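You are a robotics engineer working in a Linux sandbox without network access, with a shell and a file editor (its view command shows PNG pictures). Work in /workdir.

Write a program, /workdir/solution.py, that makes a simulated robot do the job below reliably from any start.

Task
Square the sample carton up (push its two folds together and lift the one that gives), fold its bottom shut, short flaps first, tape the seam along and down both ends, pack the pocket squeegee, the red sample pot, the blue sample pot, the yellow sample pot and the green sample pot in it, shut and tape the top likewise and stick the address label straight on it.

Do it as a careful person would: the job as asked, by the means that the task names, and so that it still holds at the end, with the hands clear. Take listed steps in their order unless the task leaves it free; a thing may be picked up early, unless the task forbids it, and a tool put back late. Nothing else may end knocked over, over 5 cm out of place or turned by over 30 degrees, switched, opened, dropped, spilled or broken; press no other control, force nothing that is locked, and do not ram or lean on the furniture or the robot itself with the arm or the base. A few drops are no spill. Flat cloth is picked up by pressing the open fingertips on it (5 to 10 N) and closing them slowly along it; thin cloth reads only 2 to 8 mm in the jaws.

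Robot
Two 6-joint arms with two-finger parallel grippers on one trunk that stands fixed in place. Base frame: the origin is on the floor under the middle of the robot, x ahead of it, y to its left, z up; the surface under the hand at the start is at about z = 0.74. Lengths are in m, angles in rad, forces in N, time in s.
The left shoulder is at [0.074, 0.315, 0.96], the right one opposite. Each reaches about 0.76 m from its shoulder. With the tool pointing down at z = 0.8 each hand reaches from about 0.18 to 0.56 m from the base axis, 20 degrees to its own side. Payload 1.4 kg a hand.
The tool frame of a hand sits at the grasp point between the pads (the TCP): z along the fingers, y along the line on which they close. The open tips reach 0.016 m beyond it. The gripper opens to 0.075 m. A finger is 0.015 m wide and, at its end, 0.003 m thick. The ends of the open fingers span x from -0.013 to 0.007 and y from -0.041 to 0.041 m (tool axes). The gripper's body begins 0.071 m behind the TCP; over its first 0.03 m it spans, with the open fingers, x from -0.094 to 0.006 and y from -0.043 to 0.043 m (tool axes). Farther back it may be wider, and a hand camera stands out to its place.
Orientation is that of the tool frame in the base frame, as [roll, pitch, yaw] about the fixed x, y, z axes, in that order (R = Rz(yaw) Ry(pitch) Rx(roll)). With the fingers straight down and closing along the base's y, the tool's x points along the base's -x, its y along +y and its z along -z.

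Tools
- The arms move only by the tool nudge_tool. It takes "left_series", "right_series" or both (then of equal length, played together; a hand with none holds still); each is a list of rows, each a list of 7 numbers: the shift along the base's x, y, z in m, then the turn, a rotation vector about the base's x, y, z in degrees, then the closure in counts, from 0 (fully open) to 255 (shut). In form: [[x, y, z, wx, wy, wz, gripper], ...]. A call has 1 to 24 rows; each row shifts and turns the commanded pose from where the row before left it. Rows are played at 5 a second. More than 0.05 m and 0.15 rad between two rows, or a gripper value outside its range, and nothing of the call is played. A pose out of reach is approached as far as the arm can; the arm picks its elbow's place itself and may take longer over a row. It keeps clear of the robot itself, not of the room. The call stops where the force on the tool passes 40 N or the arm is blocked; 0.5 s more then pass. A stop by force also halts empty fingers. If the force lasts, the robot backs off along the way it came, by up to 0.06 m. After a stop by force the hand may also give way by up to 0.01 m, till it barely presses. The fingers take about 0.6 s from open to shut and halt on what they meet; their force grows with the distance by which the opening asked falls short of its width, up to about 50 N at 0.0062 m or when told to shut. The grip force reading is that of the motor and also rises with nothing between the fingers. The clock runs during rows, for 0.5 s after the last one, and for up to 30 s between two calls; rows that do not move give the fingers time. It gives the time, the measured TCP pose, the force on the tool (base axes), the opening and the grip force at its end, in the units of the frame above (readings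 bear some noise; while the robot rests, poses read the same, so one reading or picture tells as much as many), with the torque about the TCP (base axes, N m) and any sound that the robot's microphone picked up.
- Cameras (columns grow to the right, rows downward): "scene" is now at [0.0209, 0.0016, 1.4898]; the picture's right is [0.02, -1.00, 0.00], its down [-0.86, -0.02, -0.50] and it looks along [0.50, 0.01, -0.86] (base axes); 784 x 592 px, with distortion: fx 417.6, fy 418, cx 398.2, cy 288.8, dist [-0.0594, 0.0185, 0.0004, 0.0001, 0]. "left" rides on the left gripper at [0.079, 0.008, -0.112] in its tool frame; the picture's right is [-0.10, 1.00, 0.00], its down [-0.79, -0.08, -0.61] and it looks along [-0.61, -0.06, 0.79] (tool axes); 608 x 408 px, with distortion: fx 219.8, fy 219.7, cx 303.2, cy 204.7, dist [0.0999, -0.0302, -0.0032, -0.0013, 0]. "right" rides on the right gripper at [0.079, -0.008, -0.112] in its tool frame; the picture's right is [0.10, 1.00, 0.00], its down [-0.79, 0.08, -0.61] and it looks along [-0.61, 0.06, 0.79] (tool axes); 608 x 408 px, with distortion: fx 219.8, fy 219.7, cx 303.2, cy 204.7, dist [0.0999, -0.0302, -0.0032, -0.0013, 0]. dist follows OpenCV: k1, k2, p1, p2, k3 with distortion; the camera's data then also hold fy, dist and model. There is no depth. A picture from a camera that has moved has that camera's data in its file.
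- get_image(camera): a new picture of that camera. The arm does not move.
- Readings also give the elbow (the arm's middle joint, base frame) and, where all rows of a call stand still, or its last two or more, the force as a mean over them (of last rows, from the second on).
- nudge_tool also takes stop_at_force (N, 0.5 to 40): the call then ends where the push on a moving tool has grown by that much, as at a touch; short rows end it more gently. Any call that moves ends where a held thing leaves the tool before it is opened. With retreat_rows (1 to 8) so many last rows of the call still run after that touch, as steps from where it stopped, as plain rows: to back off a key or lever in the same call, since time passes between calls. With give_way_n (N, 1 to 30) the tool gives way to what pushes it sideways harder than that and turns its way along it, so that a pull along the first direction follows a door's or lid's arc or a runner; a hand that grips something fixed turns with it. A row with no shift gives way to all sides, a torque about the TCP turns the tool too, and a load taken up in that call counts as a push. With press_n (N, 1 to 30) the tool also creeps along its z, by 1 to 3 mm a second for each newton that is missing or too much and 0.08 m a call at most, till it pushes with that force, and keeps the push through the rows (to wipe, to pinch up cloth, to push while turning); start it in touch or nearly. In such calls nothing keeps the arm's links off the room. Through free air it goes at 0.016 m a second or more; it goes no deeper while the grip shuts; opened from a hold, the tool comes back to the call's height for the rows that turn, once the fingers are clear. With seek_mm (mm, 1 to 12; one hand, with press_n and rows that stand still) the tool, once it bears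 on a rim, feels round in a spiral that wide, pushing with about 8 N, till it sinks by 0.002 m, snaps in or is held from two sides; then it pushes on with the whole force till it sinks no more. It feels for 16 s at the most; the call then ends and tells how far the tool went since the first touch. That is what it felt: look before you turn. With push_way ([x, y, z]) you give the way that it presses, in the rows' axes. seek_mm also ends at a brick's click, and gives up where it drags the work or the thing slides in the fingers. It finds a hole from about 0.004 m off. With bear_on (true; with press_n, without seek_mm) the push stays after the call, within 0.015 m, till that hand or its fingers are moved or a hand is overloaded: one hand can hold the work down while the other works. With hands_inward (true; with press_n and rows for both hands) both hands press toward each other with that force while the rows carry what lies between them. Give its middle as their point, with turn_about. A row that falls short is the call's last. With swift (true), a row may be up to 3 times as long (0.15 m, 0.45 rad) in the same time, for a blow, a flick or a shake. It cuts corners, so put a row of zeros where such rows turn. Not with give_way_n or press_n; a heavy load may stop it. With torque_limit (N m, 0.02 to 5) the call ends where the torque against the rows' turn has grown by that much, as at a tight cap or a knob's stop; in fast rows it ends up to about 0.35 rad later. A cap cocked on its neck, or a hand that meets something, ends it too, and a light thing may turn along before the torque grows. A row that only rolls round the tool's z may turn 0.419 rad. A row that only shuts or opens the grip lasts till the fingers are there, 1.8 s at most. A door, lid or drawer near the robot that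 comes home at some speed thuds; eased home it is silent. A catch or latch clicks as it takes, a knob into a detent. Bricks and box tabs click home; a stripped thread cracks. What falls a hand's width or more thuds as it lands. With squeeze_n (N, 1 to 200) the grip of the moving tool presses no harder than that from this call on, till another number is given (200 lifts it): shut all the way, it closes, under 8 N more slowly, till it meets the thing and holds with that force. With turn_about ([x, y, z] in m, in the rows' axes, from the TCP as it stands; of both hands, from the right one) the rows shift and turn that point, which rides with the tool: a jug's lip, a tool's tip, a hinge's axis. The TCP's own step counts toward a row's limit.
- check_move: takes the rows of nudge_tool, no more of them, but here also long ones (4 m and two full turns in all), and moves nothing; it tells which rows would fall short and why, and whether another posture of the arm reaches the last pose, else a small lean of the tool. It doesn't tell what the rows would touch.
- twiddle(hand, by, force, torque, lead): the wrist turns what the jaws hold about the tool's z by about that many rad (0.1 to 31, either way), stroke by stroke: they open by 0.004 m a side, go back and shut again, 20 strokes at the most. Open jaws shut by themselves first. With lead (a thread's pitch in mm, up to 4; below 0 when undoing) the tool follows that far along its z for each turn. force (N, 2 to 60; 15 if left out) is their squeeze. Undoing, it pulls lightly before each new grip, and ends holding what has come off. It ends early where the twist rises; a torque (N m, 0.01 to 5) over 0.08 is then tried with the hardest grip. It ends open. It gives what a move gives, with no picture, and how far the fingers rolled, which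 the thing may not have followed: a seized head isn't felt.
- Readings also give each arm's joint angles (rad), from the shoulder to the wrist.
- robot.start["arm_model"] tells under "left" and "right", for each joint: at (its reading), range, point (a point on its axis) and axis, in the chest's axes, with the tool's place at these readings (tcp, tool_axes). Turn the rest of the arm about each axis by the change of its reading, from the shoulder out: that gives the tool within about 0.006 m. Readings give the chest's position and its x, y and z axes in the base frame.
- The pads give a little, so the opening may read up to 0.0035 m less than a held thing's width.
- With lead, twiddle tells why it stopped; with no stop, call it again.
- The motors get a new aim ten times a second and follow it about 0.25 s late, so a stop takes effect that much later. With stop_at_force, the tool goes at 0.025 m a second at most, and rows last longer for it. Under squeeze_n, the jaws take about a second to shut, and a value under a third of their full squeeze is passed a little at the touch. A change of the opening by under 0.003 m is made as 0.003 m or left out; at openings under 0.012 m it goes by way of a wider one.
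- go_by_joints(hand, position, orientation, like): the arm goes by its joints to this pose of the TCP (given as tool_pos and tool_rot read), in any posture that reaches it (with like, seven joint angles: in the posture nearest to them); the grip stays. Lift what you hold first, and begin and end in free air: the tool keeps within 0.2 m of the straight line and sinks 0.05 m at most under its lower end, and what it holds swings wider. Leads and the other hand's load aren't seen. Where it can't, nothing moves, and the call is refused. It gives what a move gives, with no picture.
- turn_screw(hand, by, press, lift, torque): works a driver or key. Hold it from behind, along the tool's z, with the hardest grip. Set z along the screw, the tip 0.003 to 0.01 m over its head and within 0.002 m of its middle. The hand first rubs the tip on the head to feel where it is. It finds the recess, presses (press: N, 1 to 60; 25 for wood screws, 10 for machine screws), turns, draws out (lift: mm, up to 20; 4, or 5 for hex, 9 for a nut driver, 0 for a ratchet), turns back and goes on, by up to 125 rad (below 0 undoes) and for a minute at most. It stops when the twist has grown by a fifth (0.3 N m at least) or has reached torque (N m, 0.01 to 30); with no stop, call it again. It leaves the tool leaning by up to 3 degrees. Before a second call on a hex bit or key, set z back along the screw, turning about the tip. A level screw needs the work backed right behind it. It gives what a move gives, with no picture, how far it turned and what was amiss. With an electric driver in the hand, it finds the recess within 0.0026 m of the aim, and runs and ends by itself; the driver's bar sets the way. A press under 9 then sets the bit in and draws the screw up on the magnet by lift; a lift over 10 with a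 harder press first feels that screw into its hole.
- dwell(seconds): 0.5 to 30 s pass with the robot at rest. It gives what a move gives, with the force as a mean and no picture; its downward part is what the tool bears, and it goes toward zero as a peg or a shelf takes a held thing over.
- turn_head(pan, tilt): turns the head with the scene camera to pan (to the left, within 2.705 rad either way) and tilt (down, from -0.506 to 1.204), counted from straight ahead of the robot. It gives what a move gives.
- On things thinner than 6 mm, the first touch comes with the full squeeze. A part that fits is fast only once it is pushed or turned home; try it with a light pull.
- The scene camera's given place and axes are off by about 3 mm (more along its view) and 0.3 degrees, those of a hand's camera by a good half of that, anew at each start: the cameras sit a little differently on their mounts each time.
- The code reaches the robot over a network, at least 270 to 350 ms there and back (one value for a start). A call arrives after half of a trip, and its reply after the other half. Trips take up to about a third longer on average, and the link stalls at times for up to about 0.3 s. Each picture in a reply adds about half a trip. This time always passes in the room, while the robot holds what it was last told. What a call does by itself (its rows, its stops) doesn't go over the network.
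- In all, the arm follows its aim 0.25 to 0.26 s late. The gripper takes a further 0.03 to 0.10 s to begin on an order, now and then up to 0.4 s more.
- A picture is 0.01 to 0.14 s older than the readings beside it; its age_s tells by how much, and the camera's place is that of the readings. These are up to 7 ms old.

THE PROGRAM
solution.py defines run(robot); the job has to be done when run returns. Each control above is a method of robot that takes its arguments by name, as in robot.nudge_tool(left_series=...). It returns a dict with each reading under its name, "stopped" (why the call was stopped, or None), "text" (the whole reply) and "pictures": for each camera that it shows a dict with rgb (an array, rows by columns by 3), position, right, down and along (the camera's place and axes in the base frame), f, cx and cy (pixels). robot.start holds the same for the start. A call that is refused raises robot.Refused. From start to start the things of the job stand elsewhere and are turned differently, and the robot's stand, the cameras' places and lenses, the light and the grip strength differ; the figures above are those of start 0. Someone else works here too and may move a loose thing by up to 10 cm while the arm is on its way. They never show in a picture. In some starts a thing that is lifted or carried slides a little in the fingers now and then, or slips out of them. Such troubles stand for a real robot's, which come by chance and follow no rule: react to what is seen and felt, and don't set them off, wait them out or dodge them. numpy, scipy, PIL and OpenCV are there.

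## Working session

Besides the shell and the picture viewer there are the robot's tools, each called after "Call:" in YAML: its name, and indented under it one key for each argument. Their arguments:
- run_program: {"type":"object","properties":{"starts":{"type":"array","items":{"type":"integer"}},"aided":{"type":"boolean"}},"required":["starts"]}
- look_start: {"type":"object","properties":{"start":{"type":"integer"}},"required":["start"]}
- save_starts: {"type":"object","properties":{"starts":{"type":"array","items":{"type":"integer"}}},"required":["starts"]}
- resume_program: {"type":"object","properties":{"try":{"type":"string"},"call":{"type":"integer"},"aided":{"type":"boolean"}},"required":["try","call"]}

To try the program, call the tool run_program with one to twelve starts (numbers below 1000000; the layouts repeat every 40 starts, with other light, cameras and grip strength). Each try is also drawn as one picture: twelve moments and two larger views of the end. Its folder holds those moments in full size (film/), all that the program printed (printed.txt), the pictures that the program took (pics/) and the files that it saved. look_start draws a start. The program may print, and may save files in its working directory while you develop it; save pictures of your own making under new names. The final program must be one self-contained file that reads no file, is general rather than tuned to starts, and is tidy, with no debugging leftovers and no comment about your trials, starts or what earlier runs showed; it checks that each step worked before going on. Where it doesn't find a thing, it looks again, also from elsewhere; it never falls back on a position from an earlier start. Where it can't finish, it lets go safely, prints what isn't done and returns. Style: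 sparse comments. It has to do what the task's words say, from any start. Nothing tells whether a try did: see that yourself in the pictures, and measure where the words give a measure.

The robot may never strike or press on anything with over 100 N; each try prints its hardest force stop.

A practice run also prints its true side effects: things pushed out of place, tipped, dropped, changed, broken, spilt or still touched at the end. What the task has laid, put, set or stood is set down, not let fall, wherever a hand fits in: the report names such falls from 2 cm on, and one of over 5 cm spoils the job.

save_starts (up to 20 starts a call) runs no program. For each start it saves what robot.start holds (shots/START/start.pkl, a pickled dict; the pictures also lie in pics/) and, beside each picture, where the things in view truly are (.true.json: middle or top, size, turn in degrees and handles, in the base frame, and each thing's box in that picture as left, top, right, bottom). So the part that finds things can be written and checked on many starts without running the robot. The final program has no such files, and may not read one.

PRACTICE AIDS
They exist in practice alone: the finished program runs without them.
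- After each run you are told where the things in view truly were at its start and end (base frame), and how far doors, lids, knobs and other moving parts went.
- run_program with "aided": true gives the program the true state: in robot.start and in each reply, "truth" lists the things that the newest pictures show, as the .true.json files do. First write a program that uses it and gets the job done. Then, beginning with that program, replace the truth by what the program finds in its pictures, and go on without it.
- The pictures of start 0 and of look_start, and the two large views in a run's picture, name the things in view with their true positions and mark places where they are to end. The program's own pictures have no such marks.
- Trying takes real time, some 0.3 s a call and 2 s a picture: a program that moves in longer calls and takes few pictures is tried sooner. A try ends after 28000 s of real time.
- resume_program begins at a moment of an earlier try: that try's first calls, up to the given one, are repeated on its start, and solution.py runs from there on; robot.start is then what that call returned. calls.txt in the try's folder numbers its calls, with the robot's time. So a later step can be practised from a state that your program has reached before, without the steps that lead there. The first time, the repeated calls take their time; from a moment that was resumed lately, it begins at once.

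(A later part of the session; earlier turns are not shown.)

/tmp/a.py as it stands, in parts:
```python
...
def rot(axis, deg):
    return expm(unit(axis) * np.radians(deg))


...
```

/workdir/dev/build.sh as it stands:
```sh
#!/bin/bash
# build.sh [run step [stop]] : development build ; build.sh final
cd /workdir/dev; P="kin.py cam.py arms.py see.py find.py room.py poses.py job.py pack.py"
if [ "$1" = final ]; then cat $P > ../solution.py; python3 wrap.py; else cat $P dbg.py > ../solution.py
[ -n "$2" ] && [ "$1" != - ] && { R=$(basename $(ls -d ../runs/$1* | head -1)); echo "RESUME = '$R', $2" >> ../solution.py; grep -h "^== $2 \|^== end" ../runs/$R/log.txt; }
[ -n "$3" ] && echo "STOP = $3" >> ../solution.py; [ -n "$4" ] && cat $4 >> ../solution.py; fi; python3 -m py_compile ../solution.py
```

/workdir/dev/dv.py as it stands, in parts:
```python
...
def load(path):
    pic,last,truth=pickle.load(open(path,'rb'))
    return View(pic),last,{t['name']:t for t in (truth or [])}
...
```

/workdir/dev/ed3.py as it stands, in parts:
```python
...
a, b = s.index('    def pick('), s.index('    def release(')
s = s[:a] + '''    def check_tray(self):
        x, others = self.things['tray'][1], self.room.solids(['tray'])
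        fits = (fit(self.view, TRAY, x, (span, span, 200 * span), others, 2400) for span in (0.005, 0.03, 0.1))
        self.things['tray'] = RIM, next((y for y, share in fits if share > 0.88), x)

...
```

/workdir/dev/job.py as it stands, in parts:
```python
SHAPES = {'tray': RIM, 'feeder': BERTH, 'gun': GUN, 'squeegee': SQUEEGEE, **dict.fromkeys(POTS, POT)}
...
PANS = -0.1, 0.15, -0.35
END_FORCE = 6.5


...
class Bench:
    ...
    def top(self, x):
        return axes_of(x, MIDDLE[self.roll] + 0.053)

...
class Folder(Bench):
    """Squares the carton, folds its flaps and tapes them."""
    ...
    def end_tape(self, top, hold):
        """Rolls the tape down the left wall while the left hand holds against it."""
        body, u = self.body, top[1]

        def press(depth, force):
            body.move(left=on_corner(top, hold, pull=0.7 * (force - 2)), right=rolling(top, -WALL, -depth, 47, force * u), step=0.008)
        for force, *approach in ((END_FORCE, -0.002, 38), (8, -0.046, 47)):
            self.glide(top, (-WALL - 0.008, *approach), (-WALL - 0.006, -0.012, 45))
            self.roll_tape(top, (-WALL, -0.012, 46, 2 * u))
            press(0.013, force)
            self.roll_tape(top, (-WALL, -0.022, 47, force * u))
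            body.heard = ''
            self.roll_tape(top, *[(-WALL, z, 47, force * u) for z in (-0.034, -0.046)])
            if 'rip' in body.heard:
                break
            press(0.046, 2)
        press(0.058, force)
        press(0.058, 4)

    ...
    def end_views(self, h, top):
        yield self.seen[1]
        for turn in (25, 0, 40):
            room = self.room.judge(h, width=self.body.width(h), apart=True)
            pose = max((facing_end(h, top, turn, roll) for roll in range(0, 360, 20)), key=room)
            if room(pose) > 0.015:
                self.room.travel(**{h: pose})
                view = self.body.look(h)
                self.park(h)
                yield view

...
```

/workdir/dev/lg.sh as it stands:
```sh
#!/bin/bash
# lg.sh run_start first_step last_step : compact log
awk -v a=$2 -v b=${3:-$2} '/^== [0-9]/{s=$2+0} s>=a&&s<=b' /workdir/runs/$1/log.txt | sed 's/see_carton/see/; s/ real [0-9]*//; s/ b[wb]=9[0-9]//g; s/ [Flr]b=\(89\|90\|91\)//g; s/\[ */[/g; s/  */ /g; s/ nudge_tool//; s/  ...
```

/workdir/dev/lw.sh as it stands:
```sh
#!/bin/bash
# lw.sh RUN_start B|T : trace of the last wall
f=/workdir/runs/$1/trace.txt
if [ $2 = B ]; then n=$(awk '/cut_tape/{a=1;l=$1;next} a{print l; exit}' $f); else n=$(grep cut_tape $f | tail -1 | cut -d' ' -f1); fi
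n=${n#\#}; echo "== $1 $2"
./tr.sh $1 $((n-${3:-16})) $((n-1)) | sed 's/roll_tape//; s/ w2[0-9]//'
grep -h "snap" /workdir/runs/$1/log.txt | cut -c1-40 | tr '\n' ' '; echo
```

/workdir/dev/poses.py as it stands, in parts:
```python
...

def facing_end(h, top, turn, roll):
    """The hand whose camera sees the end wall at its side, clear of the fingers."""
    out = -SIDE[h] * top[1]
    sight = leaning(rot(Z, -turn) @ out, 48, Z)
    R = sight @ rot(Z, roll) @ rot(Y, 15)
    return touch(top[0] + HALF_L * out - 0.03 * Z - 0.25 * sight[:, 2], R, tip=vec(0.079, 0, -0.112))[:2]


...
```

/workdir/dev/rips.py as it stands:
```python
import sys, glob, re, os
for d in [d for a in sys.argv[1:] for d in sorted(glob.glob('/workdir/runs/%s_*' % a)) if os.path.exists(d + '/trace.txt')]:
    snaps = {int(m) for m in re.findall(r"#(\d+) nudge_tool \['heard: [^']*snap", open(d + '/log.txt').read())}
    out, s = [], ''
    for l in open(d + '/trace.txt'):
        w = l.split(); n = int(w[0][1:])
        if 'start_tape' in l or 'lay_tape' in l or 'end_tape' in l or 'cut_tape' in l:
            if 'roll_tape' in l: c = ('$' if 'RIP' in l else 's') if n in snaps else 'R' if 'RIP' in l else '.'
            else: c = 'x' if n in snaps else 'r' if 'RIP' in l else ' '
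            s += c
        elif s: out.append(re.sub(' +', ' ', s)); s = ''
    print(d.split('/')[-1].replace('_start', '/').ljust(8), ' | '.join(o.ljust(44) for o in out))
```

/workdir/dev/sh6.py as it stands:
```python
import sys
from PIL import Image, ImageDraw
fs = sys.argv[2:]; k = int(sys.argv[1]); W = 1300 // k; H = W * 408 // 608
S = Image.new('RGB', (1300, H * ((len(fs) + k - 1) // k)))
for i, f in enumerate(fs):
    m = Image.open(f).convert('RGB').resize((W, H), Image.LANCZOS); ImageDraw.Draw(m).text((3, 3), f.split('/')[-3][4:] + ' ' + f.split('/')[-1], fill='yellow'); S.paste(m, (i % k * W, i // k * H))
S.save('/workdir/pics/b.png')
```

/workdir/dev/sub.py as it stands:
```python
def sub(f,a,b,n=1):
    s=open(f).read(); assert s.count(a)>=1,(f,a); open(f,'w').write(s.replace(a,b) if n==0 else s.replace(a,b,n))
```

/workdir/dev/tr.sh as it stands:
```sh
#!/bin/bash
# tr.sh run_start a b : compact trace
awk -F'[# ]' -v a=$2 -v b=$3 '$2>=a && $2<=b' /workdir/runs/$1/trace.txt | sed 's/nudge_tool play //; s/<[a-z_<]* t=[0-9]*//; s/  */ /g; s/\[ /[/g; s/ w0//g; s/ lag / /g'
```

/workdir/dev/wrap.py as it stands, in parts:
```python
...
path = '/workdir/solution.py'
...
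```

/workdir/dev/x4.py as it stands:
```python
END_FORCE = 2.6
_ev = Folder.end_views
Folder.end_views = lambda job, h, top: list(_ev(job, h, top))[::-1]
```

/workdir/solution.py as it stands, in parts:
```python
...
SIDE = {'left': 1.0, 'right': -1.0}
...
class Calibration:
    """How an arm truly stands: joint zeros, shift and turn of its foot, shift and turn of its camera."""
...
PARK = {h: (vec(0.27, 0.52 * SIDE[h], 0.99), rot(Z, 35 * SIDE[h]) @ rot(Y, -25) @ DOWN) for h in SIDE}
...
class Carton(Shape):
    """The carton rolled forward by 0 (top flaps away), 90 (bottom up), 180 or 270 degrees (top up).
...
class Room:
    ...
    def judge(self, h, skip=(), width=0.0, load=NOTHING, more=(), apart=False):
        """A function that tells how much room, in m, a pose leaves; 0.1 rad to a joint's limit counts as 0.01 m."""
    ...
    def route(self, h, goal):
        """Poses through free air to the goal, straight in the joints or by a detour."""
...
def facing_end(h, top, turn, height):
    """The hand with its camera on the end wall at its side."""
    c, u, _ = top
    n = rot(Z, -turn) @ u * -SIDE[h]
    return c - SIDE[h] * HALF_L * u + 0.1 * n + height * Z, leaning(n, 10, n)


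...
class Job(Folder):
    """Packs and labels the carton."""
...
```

```bash
cd /workdir/dev; python3 - <<'E'
from sub import sub
sub('job.py', '''            pose = max((facing_end(h, top, turn, roll) for roll in range(0, 360, 20)), key=room)
''', '''            poses = [facing_end(h, top, turn, roll) for roll in range(0, 360, 20)]
            pose = max(poses, key=lambda pose: min(room(pose), 0.035) + 0.002 * np.vdot(pose[1], PARK[h][1]))
''')
E
./build.sh - 0 99; cat > z1.py <<'E'
import sys, glob, pickle, os
sys.path.insert(0, '/workdir'); os.chdir('/tmp')
from solution import *
class Fake:
    Refused = RuntimeError
    start = pickle.load(open(sorted(glob.glob('/workdir/shots/*/start.pkl'))[0], 'rb'))
for f in sorted(glob.glob('/workdir/runs/09[89]*/state_6.pkl') + glob.glob('/workdir/runs/09[89]*/state_16.pkl')):
    job = Job(Fake()); b = job.body
    d, cal, _, _, more, things, room = pickle.load(open(f, 'rb'))
    b.__dict__.update(d); job.__dict__.update(more); room.setdefault('poster', [f for f in room.get('fixed', []) if f[0][0] > .3]); job.room.__dict__.update(room)
    b.cal = {h: Calibration(h, x) for h, x in cal.items()}
    job.things.update({k: (SHAPES[k] if r is None else Carton(r), x) for k, (r, x) in things.items()})
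    b.pose = b.aim; top = job.top(job.carton); out = []
    for h in SIDE:
        for turn in (25, 0, 40):
            room = job.room.judge(h, width=0.06, apart=True)
            poses = [facing_end(h, top, turn, roll) for roll in range(0, 360, 20)]
            k = int(np.argmax([min(room(p), 0.035) + 0.002 * np.vdot(p[1], PARK[h][1]) for p in poses]))
            out.append('%3d:%3.0f/%2.0f' % (k * 20, room(poses[k]) * 1000, 1000 * job.room.route(h, poses[k])[1] if room(poses[k]) > .015 else 0))
    print(f.split('start')[1][:12].ljust(12), ' '.join(out))
E
python3 z1.py | awk 'NR%2==0 || /-/' | head -40
```

```text
103/state_16  80: 56/35 100: 72/51  60: 45/18  60: 16/ 1 100:-18/ 0  40: 41/14
103/state_6.  80: 63/36 120: 75/48  40: 51/15  60:-11/ 0 160:-68/ 0  40: 22/ 7
113/state_16  80: 55/34 100: 73/52  40: 38/12  40: 10/ 0  80:-15/ 0 180: 38/23
113/state_6. 100: 61/33 120: 74/49  60: 41/18  60: -9/ 0 100:-67/ 0  40: 25/10
117/state_16  80: 55/34 100: 72/53  40: 48/13  60: 14/ 0  80:-28/ 0 180: 32/17
117/state_6. 100: 65/33 120: 73/50  80: 35/20  60: -8/ 0 100:-67/ 0  40: 26/11
118/state_16  80: 55/34 100: 73/49  40: 38/12  40:  8/ 0  80:-18/ 0 180: 37/22
118/state_6.  80: 62/35 120: 75/46  40: 48/15  60:  2/ 0 100:-43/ 0  40: 30/15
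119/state_16  80: 55/34 100: 72/55  60: 48/17  60: 19/ 4 100:-24/ 0  20: 29/ 0
119/state_6.  80: 63/36 120: 75/57  80: 47/28  80:-12/ 0 120:-72/ 0  40: 10/ 0
128/state_16  80: 55/35 100: 72/52  60: 40/18  60: 21/ 6 100:-22/ 0  40: 38/13
128/state_6. 100: 55/35 120: 75/49  40: 48/15  60: -6/ 0 100:-68/ 0  40: 28/13
130/state_16  80: 54/34 100: 72/53  40: 48/13  60: 17/ 2 100:-26/ 0  20: 40/11
130/state_6.  80: 63/35 120: 75/50  60: 41/18  60: -0/ 0 100:-43/ 0  40: 27/12
137/state_16  80: 54/34 100: 72/54  60: 36/17  60: 16/ 1 100:-28/ 0 180: 27/12
137/state_6.  80: 65/35 120: 75/51  60: 48/18  60:-10/ 0 120:-59/ 0  40: 17/ 2
138/state_16  80: 55/35 100: 73/54  60: 41/18  60:  9/ 0 100:-34/ 0 160: 31/16
138/state_6.  80: 64/36 120: 75/51  60: 47/19  60:-22/ 0 160:-72/ 0  40: 10/ 0
139/state_16  40: 42/27 100: 71/49   0: 39/24  60: 22/-0  80:-12/ 0 180: 39/24
139/state_6.  80: 46/31 100: 75/47  20: 41/22  60:  4/ 0 100:-36/ 0  40: 31/15
120/state_16  80: 55/35 100: 72/49  40: 40/14  60: 18/-0  80:-10/ 0 180: 43/28
120/state_6.  80: 64/36 120: 75/47  60: 43/18  80: -6/ 0 100:-46/ 0  40: 15/ 0
121/state_16 300:  5/ 0   0: 47/32 280:-15/ 0 180: 50/35 160: 29/14 260: 49/26
121/state_6.  80: 66/36 120: 75/46  40: 50/15  60:-10/ 0 120:-66/ 0  40: 21/ 6
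122/state_16  80: 59/34 100: 67/52  40: 44/13  60: 21/-0 100:-24/ 0 180: 31/16
122/state_6. 100: 63/31 120: 75/53  80: 36/21  80:-18/ 0 120:-70/ 0  60:  0/ 0
124/state_16  80: 57/35 100: 73/48  60: 49/18  60: 14/ 0 100:-22/ 0  40: 40/ 4
124/state_6.  80: 61/36 120: 74/45  40: 48/15  60:-13/ 0 160:-69/ 0  40: 18/ 3
125/state_16  80: 55/34 100: 73/55  60: 41/17  40:  7/ 0 100:-39/ 0  20: 43/ 6
125/state_6.  80: 61/35 120: 74/54  60: 41/18  60:-16/ 0 120:-73/ 0  40: 18/ 3
135/state_16  80: 55/34 100: 72/48  40: 35/12  60: 21/-1  80: -8/ 0 180: 42/27
135/state_6.  80: 67/36 120: 75/46  80: 35/20  80:-10/ 0 120:-76/ 0  60: 13/ 0
136/state_16  80: 53/34 100: 70/55  40: 46/13 180: 22/ 7  80: -3/ 0 180: 46/31
136/state_6.  80: 60/35 120: 74/53  60: 37/18  60: -4/ 0 100:-62/ 0  40: 25/10
139/state_16 120: 50/27 100: 70/48   0: 36/21  60: 22/-0  80:-12/ 0 180: 39/24
139/state_6.  80: 48/33 100: 75/47  20: 41/18  60: -0/ 0 100:-44/ 0  40: 27/12
157/state_16  80: 55/34 100: 72/52  60: 37/17  60: 15/-0 100:-30/ 0 180: 31/16
157/state_6.  80: 64/36 100: 75/50  60: 50/19  80: -8/ 0 100:-48/ 0  40: 13/ 0
179/state_16 120: 51/27 100: 70/49   0: 38/23  60: 22/-0  80:-12/ 0 180: 39/24
179/state_6.  80: 54/35 120: 75/46  20: 41/21  60: -6/ 0 100:-52/ 0  40: 20/ 5
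```

```bash
cd /workdir/dev; python3 - <<'E'
from sub import sub
sub('poses.py', "def facing_end(h, top, turn, roll):", "def facing_end(h, top, turn, roll, aside):")
sub('poses.py', "sight @ rot(Z, roll) @ rot(Y, 15)", "sight @ rot(Z, roll) @ rot(X, aside) @ rot(Y, 17)")
sub('job.py', "[facing_end(h, top, turn, roll) for roll in range(0, 360, 20)]", "[facing_end(h, top, turn, *angles) for angles in product(range(0, 360, 20), (-30, 0, 30))]")
sub('job.py', "for turn in (25, 0, 40):", "for turn in (35, 10, 55):")
sub('z1.py', "[facing_end(h, top, turn, roll) for roll in range(0, 360, 20)]", "[facing_end(h, top, turn, *angles) for angles in product(range(0, 360, 20), (-30, 0, 30))]")
sub('z1.py', "for turn in (25, 0, 40):", "for turn in (35, 10, 55):")
sub('z1.py', "'%3d:%3.0f/%2.0f' % (k * 20,", "'%3d%s:%3.0f/%2.0f' % (k // 3 * 20, '-0+'[k % 3],")
E
./build.sh - 0 99; python3 z1.py | awk 'NR%3==0' | head -40; ./build.sh 099_start122 5 6 x4.py
```

```text
113/state_16 120-: 46/16 120-: 68/41 140-: 47/13 200+: 52/37 160+: 28/13 220+: 54/31
117/state_6. 120-: 35/17 120-: 52/37 140-: 35/13 180+: 48/33  60-: 10/ 0 180+: 61/46
119/state_16 100-: 45/19 120-: 65/41   00: 43/ 7 200+: 53/38 180+: 39/24 220+: 45/30
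128/state_6. 140-: 40/22 120-: 47/32   00: 42/10 180+: 56/41  60-: 14/ 0 200+: 45/30
137/state_16 120-: 45/16 120-: 64/41   00: 41/ 6 200+: 52/37 180+: 43/28 220+: 48/32
138/state_6. 140-: 44/22 120-: 51/36   00: 40/10 180+: 47/32  60-: 15/ 0 200+: 37/22
120/state_16 120-: 37/18 100-: 61/45 140-: 35/13 200+: 49/28 180+: 43/22 240+: 37/ 7
121/state_6. 140-: 41/22 120-: 47/32   00: 43/10 180+: 55/40  60-: 17/ 2 200+: 45/30
124/state_16 120-: 39/17 100-: 63/43   00: 40/ 8 200+: 56/39 180+: 33/18 220+: 52/31
125/state_6. 140-: 45/21 120-: 53/38   00: 42/ 8   0-: 38/23  60-: 13/ 0 200+: 35/20
136/state_16 120-: 45/16 100-: 59/44 3400: 44/15 220+: 50/31 200+: 51/32 240+: 37/ 7
139/state_6. 160-: 58/29 120-: 42/27 160-: 42/25 180+: 65/48  40-: 25/10 200+: 55/40
179/state_16 140-: 54/20 100-: 59/33 160-: 55/ 5 220+: 46/31 200+: 45/30 240+: 37/ 7
== 5 tape the bottom call 295 t=715 real 866
== end call 882 t=1934 real 2511
```

Call:
resume_program:
  try: "099_start122"
  call: 295
  aided: true

```text
start 122: the program ran to its end; ended at 950 s after 117 calls; force stops 0; side effects: none; picture: runs/108_start122/film.png
truly, at the start (base frame, m): sample carton middle [0.342, 0.01, 0.742], turned -101.0 degrees; pocket squeegee middle [0.425, 0.354, 0.755], turned 111.0 degrees; sample carton inside top [0.298, 0.018, 0.818], turned -101.0 degrees; red sample pot middle [0.362, 0.289, 0.765], turned 96.0 degrees; blue sample pot middle [0.336, 0.371, 0.765], turned 105.0 degrees; yellow sample pot middle [0.281, 0.263, 0.765], turned 114.0 degrees; green sample pot middle [0.255, 0.345, 0.765], turned 123.0 degrees; address label middle [0.446, -0.339, 0.815], turned -94.0 degrees; sample carton left bottom flap middle [0.265, 0.056, 0.748], turned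 to 0.0 degrees (shut 90.0, open 0.0); sample carton front bottom flap middle [0.255, 0.027, 0.742], turned to 0.0 degrees (shut 90.0, open 0.0); goods tray middle [0.349, 0.33, 0.746], turned 108.0 degrees; sample carton left wall middle [0.348, 0.039, 0.748], turned to 2.0 degrees (shut 90.0, open 0.0); sample carton back bottom flap middle [0.226, -0.12, 0.751], turned to 0.0 degrees (shut 90.0, open 0.0); sample carton back wall middle [0.313, -0.137, 0.751], turned to 178.0 degrees (shut 90.0, open 0.0); sample carton left top flap middle [0.431, 0.023, 0.748], turned to 0.0 degrees (shut 90.0, open 0.0); sample carton front top flap middle [0.429, -0.008, 0.742], turned to 0.0 degrees (shut 90.0, open 0.0)
truly, at the end (base frame, m): sample carton middle [0.39, -0.181, 0.866], turned -43.0 degrees; pocket squeegee middle [0.425, 0.354, 0.755], turned 111.0 degrees; sample carton inside top [0.443, -0.125, 0.911], turned -43.0 degrees; red sample pot middle [0.362, 0.289, 0.765], turned 96.0 degrees; blue sample pot middle [0.336, 0.371, 0.765], turned 105.0 degrees; yellow sample pot middle [0.281, 0.263, 0.765], turned 114.0 degrees; green sample pot middle [0.255, 0.345, 0.765], turned 123.0 degrees; address label middle [0.446, -0.339, 0.815], turned -94.0 degrees; red tape gun middle [0.377, -0.502, 0.769], turned 15.0 degrees; goods tray middle [0.349, 0.33, 0.746], turned 108.0 degrees; label feeder middle [0.472, -0.341, 0.777], turned -94.0 degrees; sample carton front bottom flap middle [0.416, -0.153, 0.917], turned to 90.3 degrees (shut 90.0, open 0.0); sample carton front top flap middle [0.391, -0.18, 0.778], turned to 1.2 degrees (shut 90.0, open 0.0); sample carton right bottom flap middle [0.496, -0.173, 0.912], turned to 91.2 degrees (shut 90.0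, open 0.0); sample carton right wall middle [0.523, -0.2, 0.866], turned to 87.5 degrees (shut 90.0, open 0.0)
truly, parts that move: sample carton left bottom flap turns from 90 (shut) to 0 (open) degrees: 0 at the start, 0 to 91.3 on the way, 91.3 at the end; sample carton front bottom flap turns from 90 (shut) to 0 (open) degrees: 0 at the start, 0 to 90.4 on the way, 90.3 at the end; sample carton left wall turns from 90 (shut) to 0 (open) degrees: 2 at the start, 2 to 87.5 on the way, 87.5 at the end; sample carton back bottom flap turns from 90 (shut) to 0 (open) degrees: 0 at the start, 0 to 90.3 on the way, 90.3 at the end; sample carton back wall turns from 90 (shut) to 0 (open) degrees: 178 at the start, 92.5 to 178 on the way, 92.5 at the end; sample carton left top flap turns from 90 (shut) to 0 (open) degrees: 0 at the start, 0 to 0 on the way, -0 at the end; sample carton front top flap turns from 90 (shut) to 0 (open) degrees: 0 at the start, 0 to 1.2 on the way, 1.2 at the end; sample carton right bottom flap turns from 90 (shut) to 0 (open) degrees: 91.2 at the start, 91.2 to 91.2 on the way, 91.2 at the end
```

```bash
cd /workdir/dev; W=150 ./lg.sh 108_start122 5 6 | tail -22; ./lw.sh 108_start122 B 20; python3 rips.py 108; python3 sh6.py 3 $(ls ../runs/108_start122/pics/*.png | tail -6)
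```

```text
== 5 tape the bottom call 296 t=716
 arranged [433 -132 -50.5] need 20 stand 11 clamp 5
 search gun [370 -498 6.8] err [-2 1 0.8]
 #305 hover gun [368 -500 5.2] err [-4 -1 -0.8] 1.02
 #309 see [433 -132 -50.6 91.7 72 88 53 88] 0.78 | T Fb=52
 #323 see [428 -123 -49.9 91.7 90 88 90 88] 0.74 | T lw=87
 #378 ['heard: snap']
 #397 see [445 -130 -43.9 91.7 90 88 90 88] 0.68 | T rw=88
 taped 1.0
 #405 tab left True [66 72 69 69 72 71 70 73 69 69]
 #411 tab right True [66 64 64 61 61 61 61 57 34 4]
== end call 412 t=950
== 108_start122 B
#361 glide | l [421 -20 925] [-6 1 -3] 2d F [0 0 15] | r [280 67 1070] [3 1 3] 1d F [0 4 -2] 
#362 glide | l [421 -20 925] [-6 1 -3] 2d F [0 0 14] | r [276 66 1067] [-1 1 0] 0d F [0 0 -2] 
#363  | l [421 -20 925] [-6 1 -3] 2d F [0 0 14] | r [279 62 1064] [0 -1 0] 1d F [-1 3 -4] 
#364 end_tape | l [422 -19 925] [-5 2 -3] 2d F [1 -2 15] | r [279 62 1062] [2 -3 0] 0d F [-1 -3 -4] 
#365  | l [422 -19 925] [-5 2 -3] 2d F [-1 0 13] | r [279 62 1054] [2 -3 1] 0d F [0 2 -2] 
#366  | l [422 -19 925] [-5 2 -3] 2d F [0 0 14] | r [279 62 1041] [2 -3 1] 0d F [-1 1 -2] 
#367  | l [422 -19 925] [-5 2 -3] 2d F [0 0 15] | r [279 62 1029] [2 -3 0] 0d F [-2 1 -5] 
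#368 end_tape | l [422 -20 925] [-5 2 -3] 2d F [-2 2 14] | r [279 63 1026] [2 -2 -3] 0d F [0 0 -7] 
#369 glide | l [422 -19 925] [-5 2 -3] 2d F [0 0 15] | r [278 68 1065] [1 2 -2] 0d F [0 5 -4] 
#370 glide | l [422 -19 925] [-5 2 -3] 2d F [0 1 14] | r [277 66 1068] [1 1 1] 0d F [-1 2 -4] 
#371  | l [422 -19 925] [-5 2 -3] 2d F [-1 -2 14] | r [281 61 1068] [2 -2 3] 0d F [0 2 -4] 
#372 end_tape | l [422 -20 925] [-5 2 -3] 2d F [0 -2 14] | r [283 56 1061] [6 -9 -1] 2d F [-4 2 -3] RIP
#373  | l [422 -20 925] [-5 2 -3] 2d F [2 -4 14] | r [282 56 1054] [5 -9 1] 3d F [-4 10 -2] 
#374  | l [422 -20 925] [-5 2 -3] 2d F [2 -3 14] | r [284 54 1040] [7 -12 -1] 1d F [-5 4 -2] RIP
#375  | l [422 -20 925] [-5 2 -3] 2d F [2 -3 13] | r [287 53 1029] [10 -12 0] 0d F [-4 7 -6] RIP
#376 end_tape | l [422 -20 925] [-5 2 -3] 2d F [2 -4 14] | r [287 53 1018] [9 -12 1] 0d F [-5 8 -3] 
#377 end_tape | l [421 -20 925] [-5 1 -3] 2d F [-1 -1 12] | r [286 53 1014] [9 -12 -3] 0d F [-1 3 -2] 
#378  | l [422 -20 925] [-5 2 -3] 2d F [0 0 14] | r [295 44 1023] [9 -11 -4] 0d F [-4 2 -8] 
#379  | l [422 -20 925] [-5 2 -3] 2d F [0 -1 13] | r [303 33 1037] [7 -10 2] 1d F [-4 2 -7] 
#380 cut_tape | l [422 -20 925] [-5 2 -3] 2d F [-1 -1 14] | r [334 2 1173] [1 3 -1] 0d F [0 0 -7] 
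  #378 nudge_tool ['heard: snap'] 
108/122   . .RRR R..RRR .RRRRRR . ... .r.RR s.       
```

View /workdir/pics/b.png

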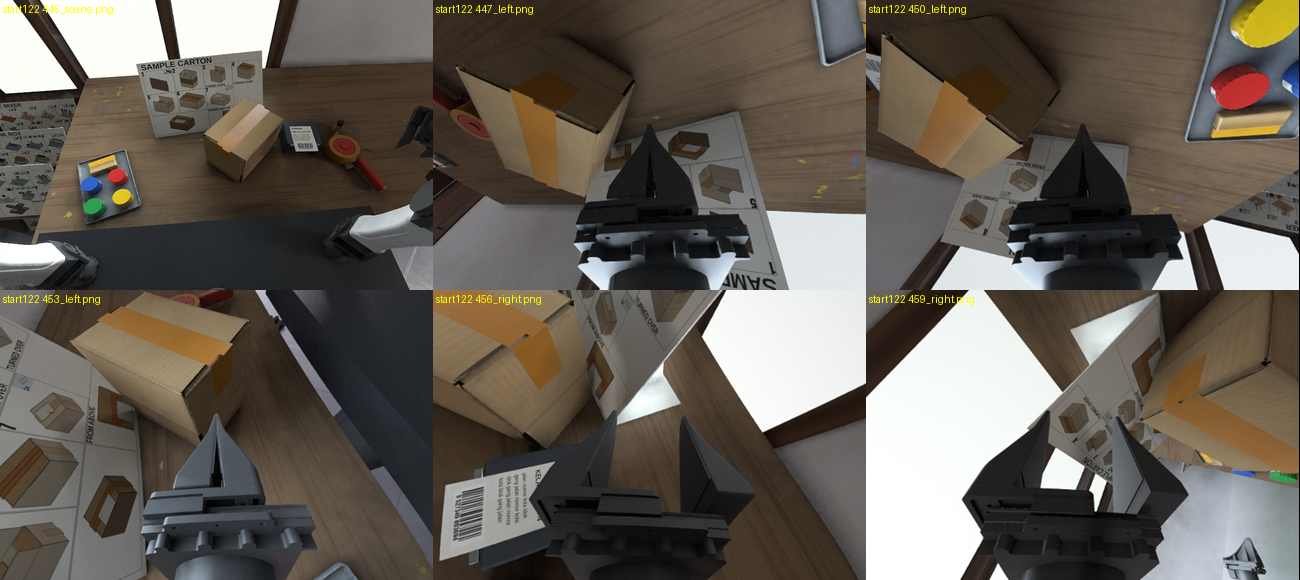

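```bash
cd /workdir/dev; cat > x6.py <<'E'
_et, _ct, _rolling, COUNT = Folder.end_tape, Folder.cut_tape, rolling, []
def _weak(job, *a):
    global rolling
    if not COUNT: rolling = lambda top, s, z, lean, f=(0, 0, 0): _rolling(top, s, z, lean, np.array(f) * min(1, 2 / (np.linalg.norm(f) + 1e-9)))
    _et(job, *a)
def _cut(job, *a):
    global rolling
    _ct(job, *a); COUNT.append(1); rolling = _rolling
Folder.end_tape, Folder.cut_tape = _weak, _cut
E
./build.sh 099_start122 5 6 x6.py
```

```text
== 5 tape the bottom call 295 t=715 real 866
== end call 882 t=1934 real 2511
```

Call:
resume_program:
  try: "099_start122"
  call: 295
  aided: true

```text
start 122: the program ran to its end; ended at 1107 s after 207 calls; force stops 0; side effects: none; picture: runs/109_start122/film.png
truly, at the start (base frame, m): sample carton middle [0.342, 0.01, 0.742], turned -101.0 degrees; pocket squeegee middle [0.425, 0.354, 0.755], turned 111.0 degrees; sample carton inside top [0.298, 0.018, 0.818], turned -101.0 degrees; red sample pot middle [0.362, 0.289, 0.765], turned 96.0 degrees; blue sample pot middle [0.336, 0.371, 0.765], turned 105.0 degrees; yellow sample pot middle [0.281, 0.263, 0.765], turned 114.0 degrees; green sample pot middle [0.255, 0.345, 0.765], turned 123.0 degrees; address label middle [0.446, -0.339, 0.815], turned -94.0 degrees; sample carton left bottom flap middle [0.265, 0.056, 0.748], turned to 0.0 degrees (shut 90.0, open 0.0); sample carton front bottom flap middle [0.255, 0.027, 0.742], turned to 0.0 degrees (shut 90.0, open 0.0); goods tray middle [0.349, 0.33, 0.746], turned 108.0 degrees; sample carton left wall middle [0.348, 0.039, 0.748], turned to 2.0 degrees (shut 90.0, open 0.0); sample carton back bottom flap middle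 [0.226, -0.12, 0.751], turned to 0.0 degrees (shut 90.0, open 0.0); sample carton back wall middle [0.313, -0.137, 0.751], turned to 178.0 degrees (shut 90.0, open 0.0); sample carton left top flap middle [0.431, 0.023, 0.748], turned to 0.0 degrees (shut 90.0, open 0.0); sample carton front top flap middle [0.429, -0.008, 0.742], turned to 0.0 degrees (shut 90.0, open 0.0)
truly, at the end (base frame, m): sample carton middle [0.372, -0.176, 0.866], turned -50.0 degrees; pocket squeegee middle [0.425, 0.354, 0.755], turned 111.0 degrees; sample carton inside top [0.431, -0.126, 0.911], turned -50.0 degrees; red sample pot middle [0.362, 0.289, 0.765], turned 96.0 degrees; blue sample pot middle [0.336, 0.371, 0.765], turned 105.0 degrees; yellow sample pot middle [0.281, 0.263, 0.765], turned 114.0 degrees; green sample pot middle [0.255, 0.345, 0.765], turned 123.0 degrees; address label middle [0.446, -0.339, 0.815], turned -94.0 degrees; red tape gun middle [0.381, -0.503, 0.769], turned 15.0 degrees; goods tray middle [0.349, 0.33, 0.746], turned 108.0 degrees; label feeder middle [0.472, -0.341, 0.777], turned -94.0 degrees; sample carton front bottom flap middle [0.401, -0.151, 0.917], turned to 90.3 degrees (shut 90.0, open 0.0); sample carton right wall middle [0.502, -0.21, 0.866], turned to 87.5 degrees (shut 90.0, open 0.0); sample carton right bottom flap middle [0.479, -0.18, 0.912], turned to 91.2 degrees (shut 90.0, open 0.0); sample carton front top flap middle [0.373, -0.176, 0.778], turned to 1.1 degrees (shut 90.0, open 0.0); sample carton right top flap middle [0.502, -0.21, 0.782], turned to -0.0 degrees (shut 90.0, open 0.0)
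truly, parts that move: sample carton left bottom flap turns from 90 (shut) to 0 (open) degrees: 0 at the start, 0 to 91.3 on the way, 91.2 at the end; sample carton front bottom flap turns from 90 (shut) to 0 (open) degrees: 0 at the start, 0 to 90.4 on the way, 90.3 at the end; sample carton left wall turns from 90 (shut) to 0 (open) degrees: 2 at the start, 2 to 87.5 on the way, 87.5 at the end; sample carton back bottom flap turns from 90 (shut) to 0 (open) degrees: 0 at the start, 0 to 90.3 on the way, 90.3 at the end; sample carton back wall turns from 90 (shut) to 0 (open) degrees: 178 at the start, 92.5 to 178 on the way, 92.5 at the end; sample carton left top flap turns from 90 (shut) to 0 (open) degrees: 0 at the start, 0 to 0 on the way, 0 at the end; sample carton front top flap turns from 90 (shut) to 0 (open) degrees: 0 at the start, 0 to 1.8 on the way, 1.1 at the end; sample carton right bottom flap turns from 90 (shut) to 0 (open) degrees: 91.2 at the start, 91.2 to 91.2 on the way, 91.2 at the end
```

```bash
cd /workdir/dev; W=150 ./lg.sh 109_start122 5 6 | tail -32; python3 rips.py 109; python3 sh6.py 3 $(ls ../runs/109_start122/pics/*.png | tail -3)
```

```text
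== 5 tape the bottom call 296 t=716
 arranged [433 -132 -50.5] need 20 stand 11 clamp 5
 search gun [369 -498 7.2] err [-3 1 1.2]
 #305 hover gun [368 -500 5.2] err [-4 -1 -0.8] 0.96
 #309 see [432 -132 -50.6 91.7 72 88 53 88] 0.77 | T Fb=52
 #323 see [427 -124 -49.8 91.7 90 88 90 88] 0.75 | T lw=87
 #380 ['heard: snap']
 #398 see [426 -125 -50.0 91.7 90 88 90 88] 0.64 | T Ft=2 rw=88
 taped 1.0
 #398 tab scene False [0 0 2 -1 -3 -2 0 0 0 0]
 #400 tab left False [0 1 1 1 -3 -1 1 -1 0 -1]
 #403 tab left False [-3 0 -1 -1 0 0 -2 -1 1 0]
 #406 tab left False [0 0 0 -1 0 -1 0 1 -1 0]
 arranged [426 -125 -50.0] need 20 stand 17 clamp 9
 search gun [374 -501 16.4] err [-3 2 1.4]
 #416 hover gun [373 -504 14.7] err [-4 -1 -0.3] 1.06
 #420 see [432 -131 -50.7 91.7 90 88 90 88] 0.68 | T Ft=2 rw=88
 #434 see [432 -129 -50.6 91.7 90 88 90 88] 0.80 | T [433 -128 866] 37.9 lw=87
 #480 ['heard: snap']
 #499 see [432 -131 -51.0 91.7 90 88 90 88] 0.67 | T rw=88
 taped 1.0
 #499 tab scene True [30 51 63 58 57 56 55 51 51 51]
 #501 tab right True [76 75 77 75 74 75 75 75 62 7]
== end call 502 t=1107
109/122   . .RRR R..RRR .RRRRRR . ... . ... s.        |  . .RRR R..RRR .RRRRRRr .rR.R s.            
```

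View /workdir/pics/b.png

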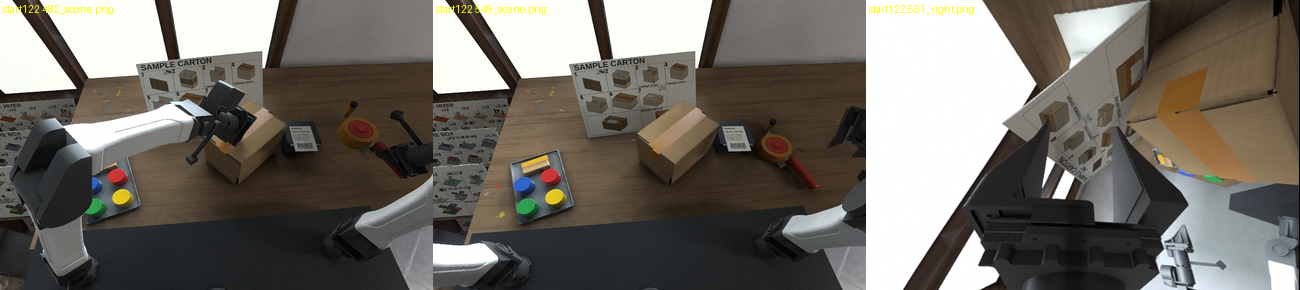

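```bash
cd /workdir/dev; sed -n 232,326p pack.py; ls ../pics | head -40 | tr '\n' ' '
```

```text
    def label_grip(self, x, more=()):
        """The room for the hand at the label's end, and its dip and turn."""
        o, C = standing_at(x)
        room = self.room.judge('right', ['feeder', 'carton'], 0.03, more=[FEEDER.blocks(x)[0], *more])
        options = [(min(0.008, *(room(pinching(o + 0.075 * Z - back * C[:, 1], C[:, 1], dip, turn)) for back in (0.043, 0.088)))
                    - 0.00005 * (abs(dip - 28) + abs(turn - 9)), dip, turn) for dip in (28, 36, 44) for turn in (9, 0, 22, -12)]
        return max(options)

    def label_place(self, x):
        c, u, w = self.top(x)
        return c - 0.029 * w, u

    def labelling_room(self, x):
        middle, u = self.label_place(x)
        o, C = standing_at(self.things['feeder'][1])
        _, dip, turn = self.grip_for_label
        hand = np.concatenate(arm_beads('right', pinching(o + 0.075 * Z - 0.07 * C[:, 1], C[:, 1], dip, turn), 0.03))
        stations = [{'right': laying(middle, -u, 0.075, turn)}, {'right': shifted(laying(middle, -u, 0.008, turn), 0.03 * u)},
                    {h: on_label(h, middle, u, 0.05, 5) for h in SIDE}]
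        return min(self.room.spare(stations, (0.045, 0.045)), Blocks(Carton(270).blocks(x)).clearance(hand) - 0.01)

    def peel(self):
        body = self.body
        for _ in range(3):
            self.search('right', 'feeder')
            x = self.things['feeder'][1]
            (o, C), (_, dip, turn) = standing_at(x), self.label_grip(x, Carton(270).blocks(self.carton))
            along, end = C[:, 1], o + 0.075 * Z - 0.043 * C[:, 1]
            body.jaws(right=0.04, rows=1)
            ways = self.ways_up({'right': pinching(end - 0.03 * along, along, dip, turn)}, 0.08)
            self.room.travel(right=ways['right'][-1])
            if paper_share(body.look('right'), o + 0.075 * Z, 0.04 * along, 0.022 * C[:, 0]) > 0.4:
                break
        self.descend(ways)
        for back in (0, 0.008, 0.016):
            body.move(right=pinching(end - back * along, along, dip, turn), step=0.01)
            body.settle('right')
            body.jaws(right=0)
            if body.width('right') < 0.003:
                break
            body.jaws(right=0.04)
        else:
            body.move(right=ways['right'][0], step=0.01)
            raise Trouble('the fingers catch the feeder instead of the label')
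        self.label_turn, self.room.held['right'] = turn, held_by(pinching(np.zeros(3), X, 25, turn), LABEL_BEADS)
        pull = (0.012, 0.003), (0.03, 0.012), (0.045, 0.04), (0.045, 0.08)
        body.move(right=[pinching(end - back * along + up * Z, along, dip, turn) for back, up in pull], step=0.006)
        body.move(right=pinching(end - 0.045 * along + 0.16 * Z, along, 30, turn), step=0.015)

    def lay_label(self, middle, u):
        self.body.move(right=[laying(middle, -u, height, self.label_turn) for height in (0.062, 0.045, 0.025, 0.008)], step=0.006)

    def leave_label(self, middle, u):
        """Draws the open fingers off the label's end."""
        self.body.jaws(right=0.012)
        turn, self.label_turn, self.room.held['right'] = self.label_turn, None, NOTHING
        self.body.move(right=[shifted(laying(middle, -u, height, turn), back * u) for height, back in ((0.01, 0.03), (0.05, 0.035))], step=0.008)

    def smooth_label(self, middle, u):
        """The left hand holds the label down while the right one lets go; then both stroke it from the middle out."""
        body = self.body
        body.jaws(left=0.045, rows=1)
        self.room.held['right'] = NOTHING
        self.room.travel(left=on_label('left', middle, u, 0.02, 0, 0.07))
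        body.move(left=on_label('left', middle, u, 0.02, 0, 0.015))
        body.settle('left')
        body.follow([{'left': on_label('left', middle, u, 0.02, force)} for force in (2, 5)], limit=4, yielding=['left'], step=0.008)
        self.leave_label(middle, u)
        body.jaws(right=0.045, rows=1)
        body.move(right=[on_label('right', middle, u, 0.03, 0, 0.06), on_label('right', middle, u, 0.012, 0, 0.02)], step=0.025)
        body.settle('right')
        strokes = (0.02, 0.012), (0.025, 0.025), (0.038, 0.038), (0.052, 0.052)
        body.follow([{h: on_label(h, middle, u, along, 5) for h, along in zip(SIDE, both)} for both in strokes], limit=4, yielding=SIDE, step=0.008)
        body.let_up(*SIDE)

    def label(self):
        def over(x):
            middle, u = self.label_place(x)
            return {'right': laying(middle, -u, 0.08, self.label_turn)}
        if self.label_turn is None:
            self.grip_for_label = self.label_grip(self.things['feeder'][1])
            self.arrange(self.labelling_room, (0.41, -0.06, -90))
            if self.labelling_room(self.carton) < -0.03:
                raise Trouble('the hands have no room for the label')
            self.peel()
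        middle, u = self.label_place(self.begin(over, 0.04))
        if paper_share(self.look(), middle - 0.02 * u + 0.04 * Z, 0.02 * (u + Z), 0.02 * cross(Z, u)) < 0.2:
            self.label_turn, self.room.held['right'] = None, NOTHING
            raise Trouble('the label did not come along')
        self.lay_label(middle, u)
        self.smooth_label(middle, u)
        middle, u = self.label_place(self.finish(0.06))
        if paper_share(self.seen[1], middle, 0.045 * u, 0.028 * cross(Z, u)) < 0.8:
            raise Trouble('the label does not lie in its place')

a.png b.png b.png.png b1.png c.png m0.png z1.png z2.png 
```

```bash
cd /workdir/dev; python3 - <<'E'
from sub import sub
sub('job.py', "END_FORCE = 6.5\n", "")
sub('job.py', "((END_FORCE, -0.002, 38)", "((6.5, -0.002, 38)")
E
./build.sh - 0 99
```

```text
(no output)
```

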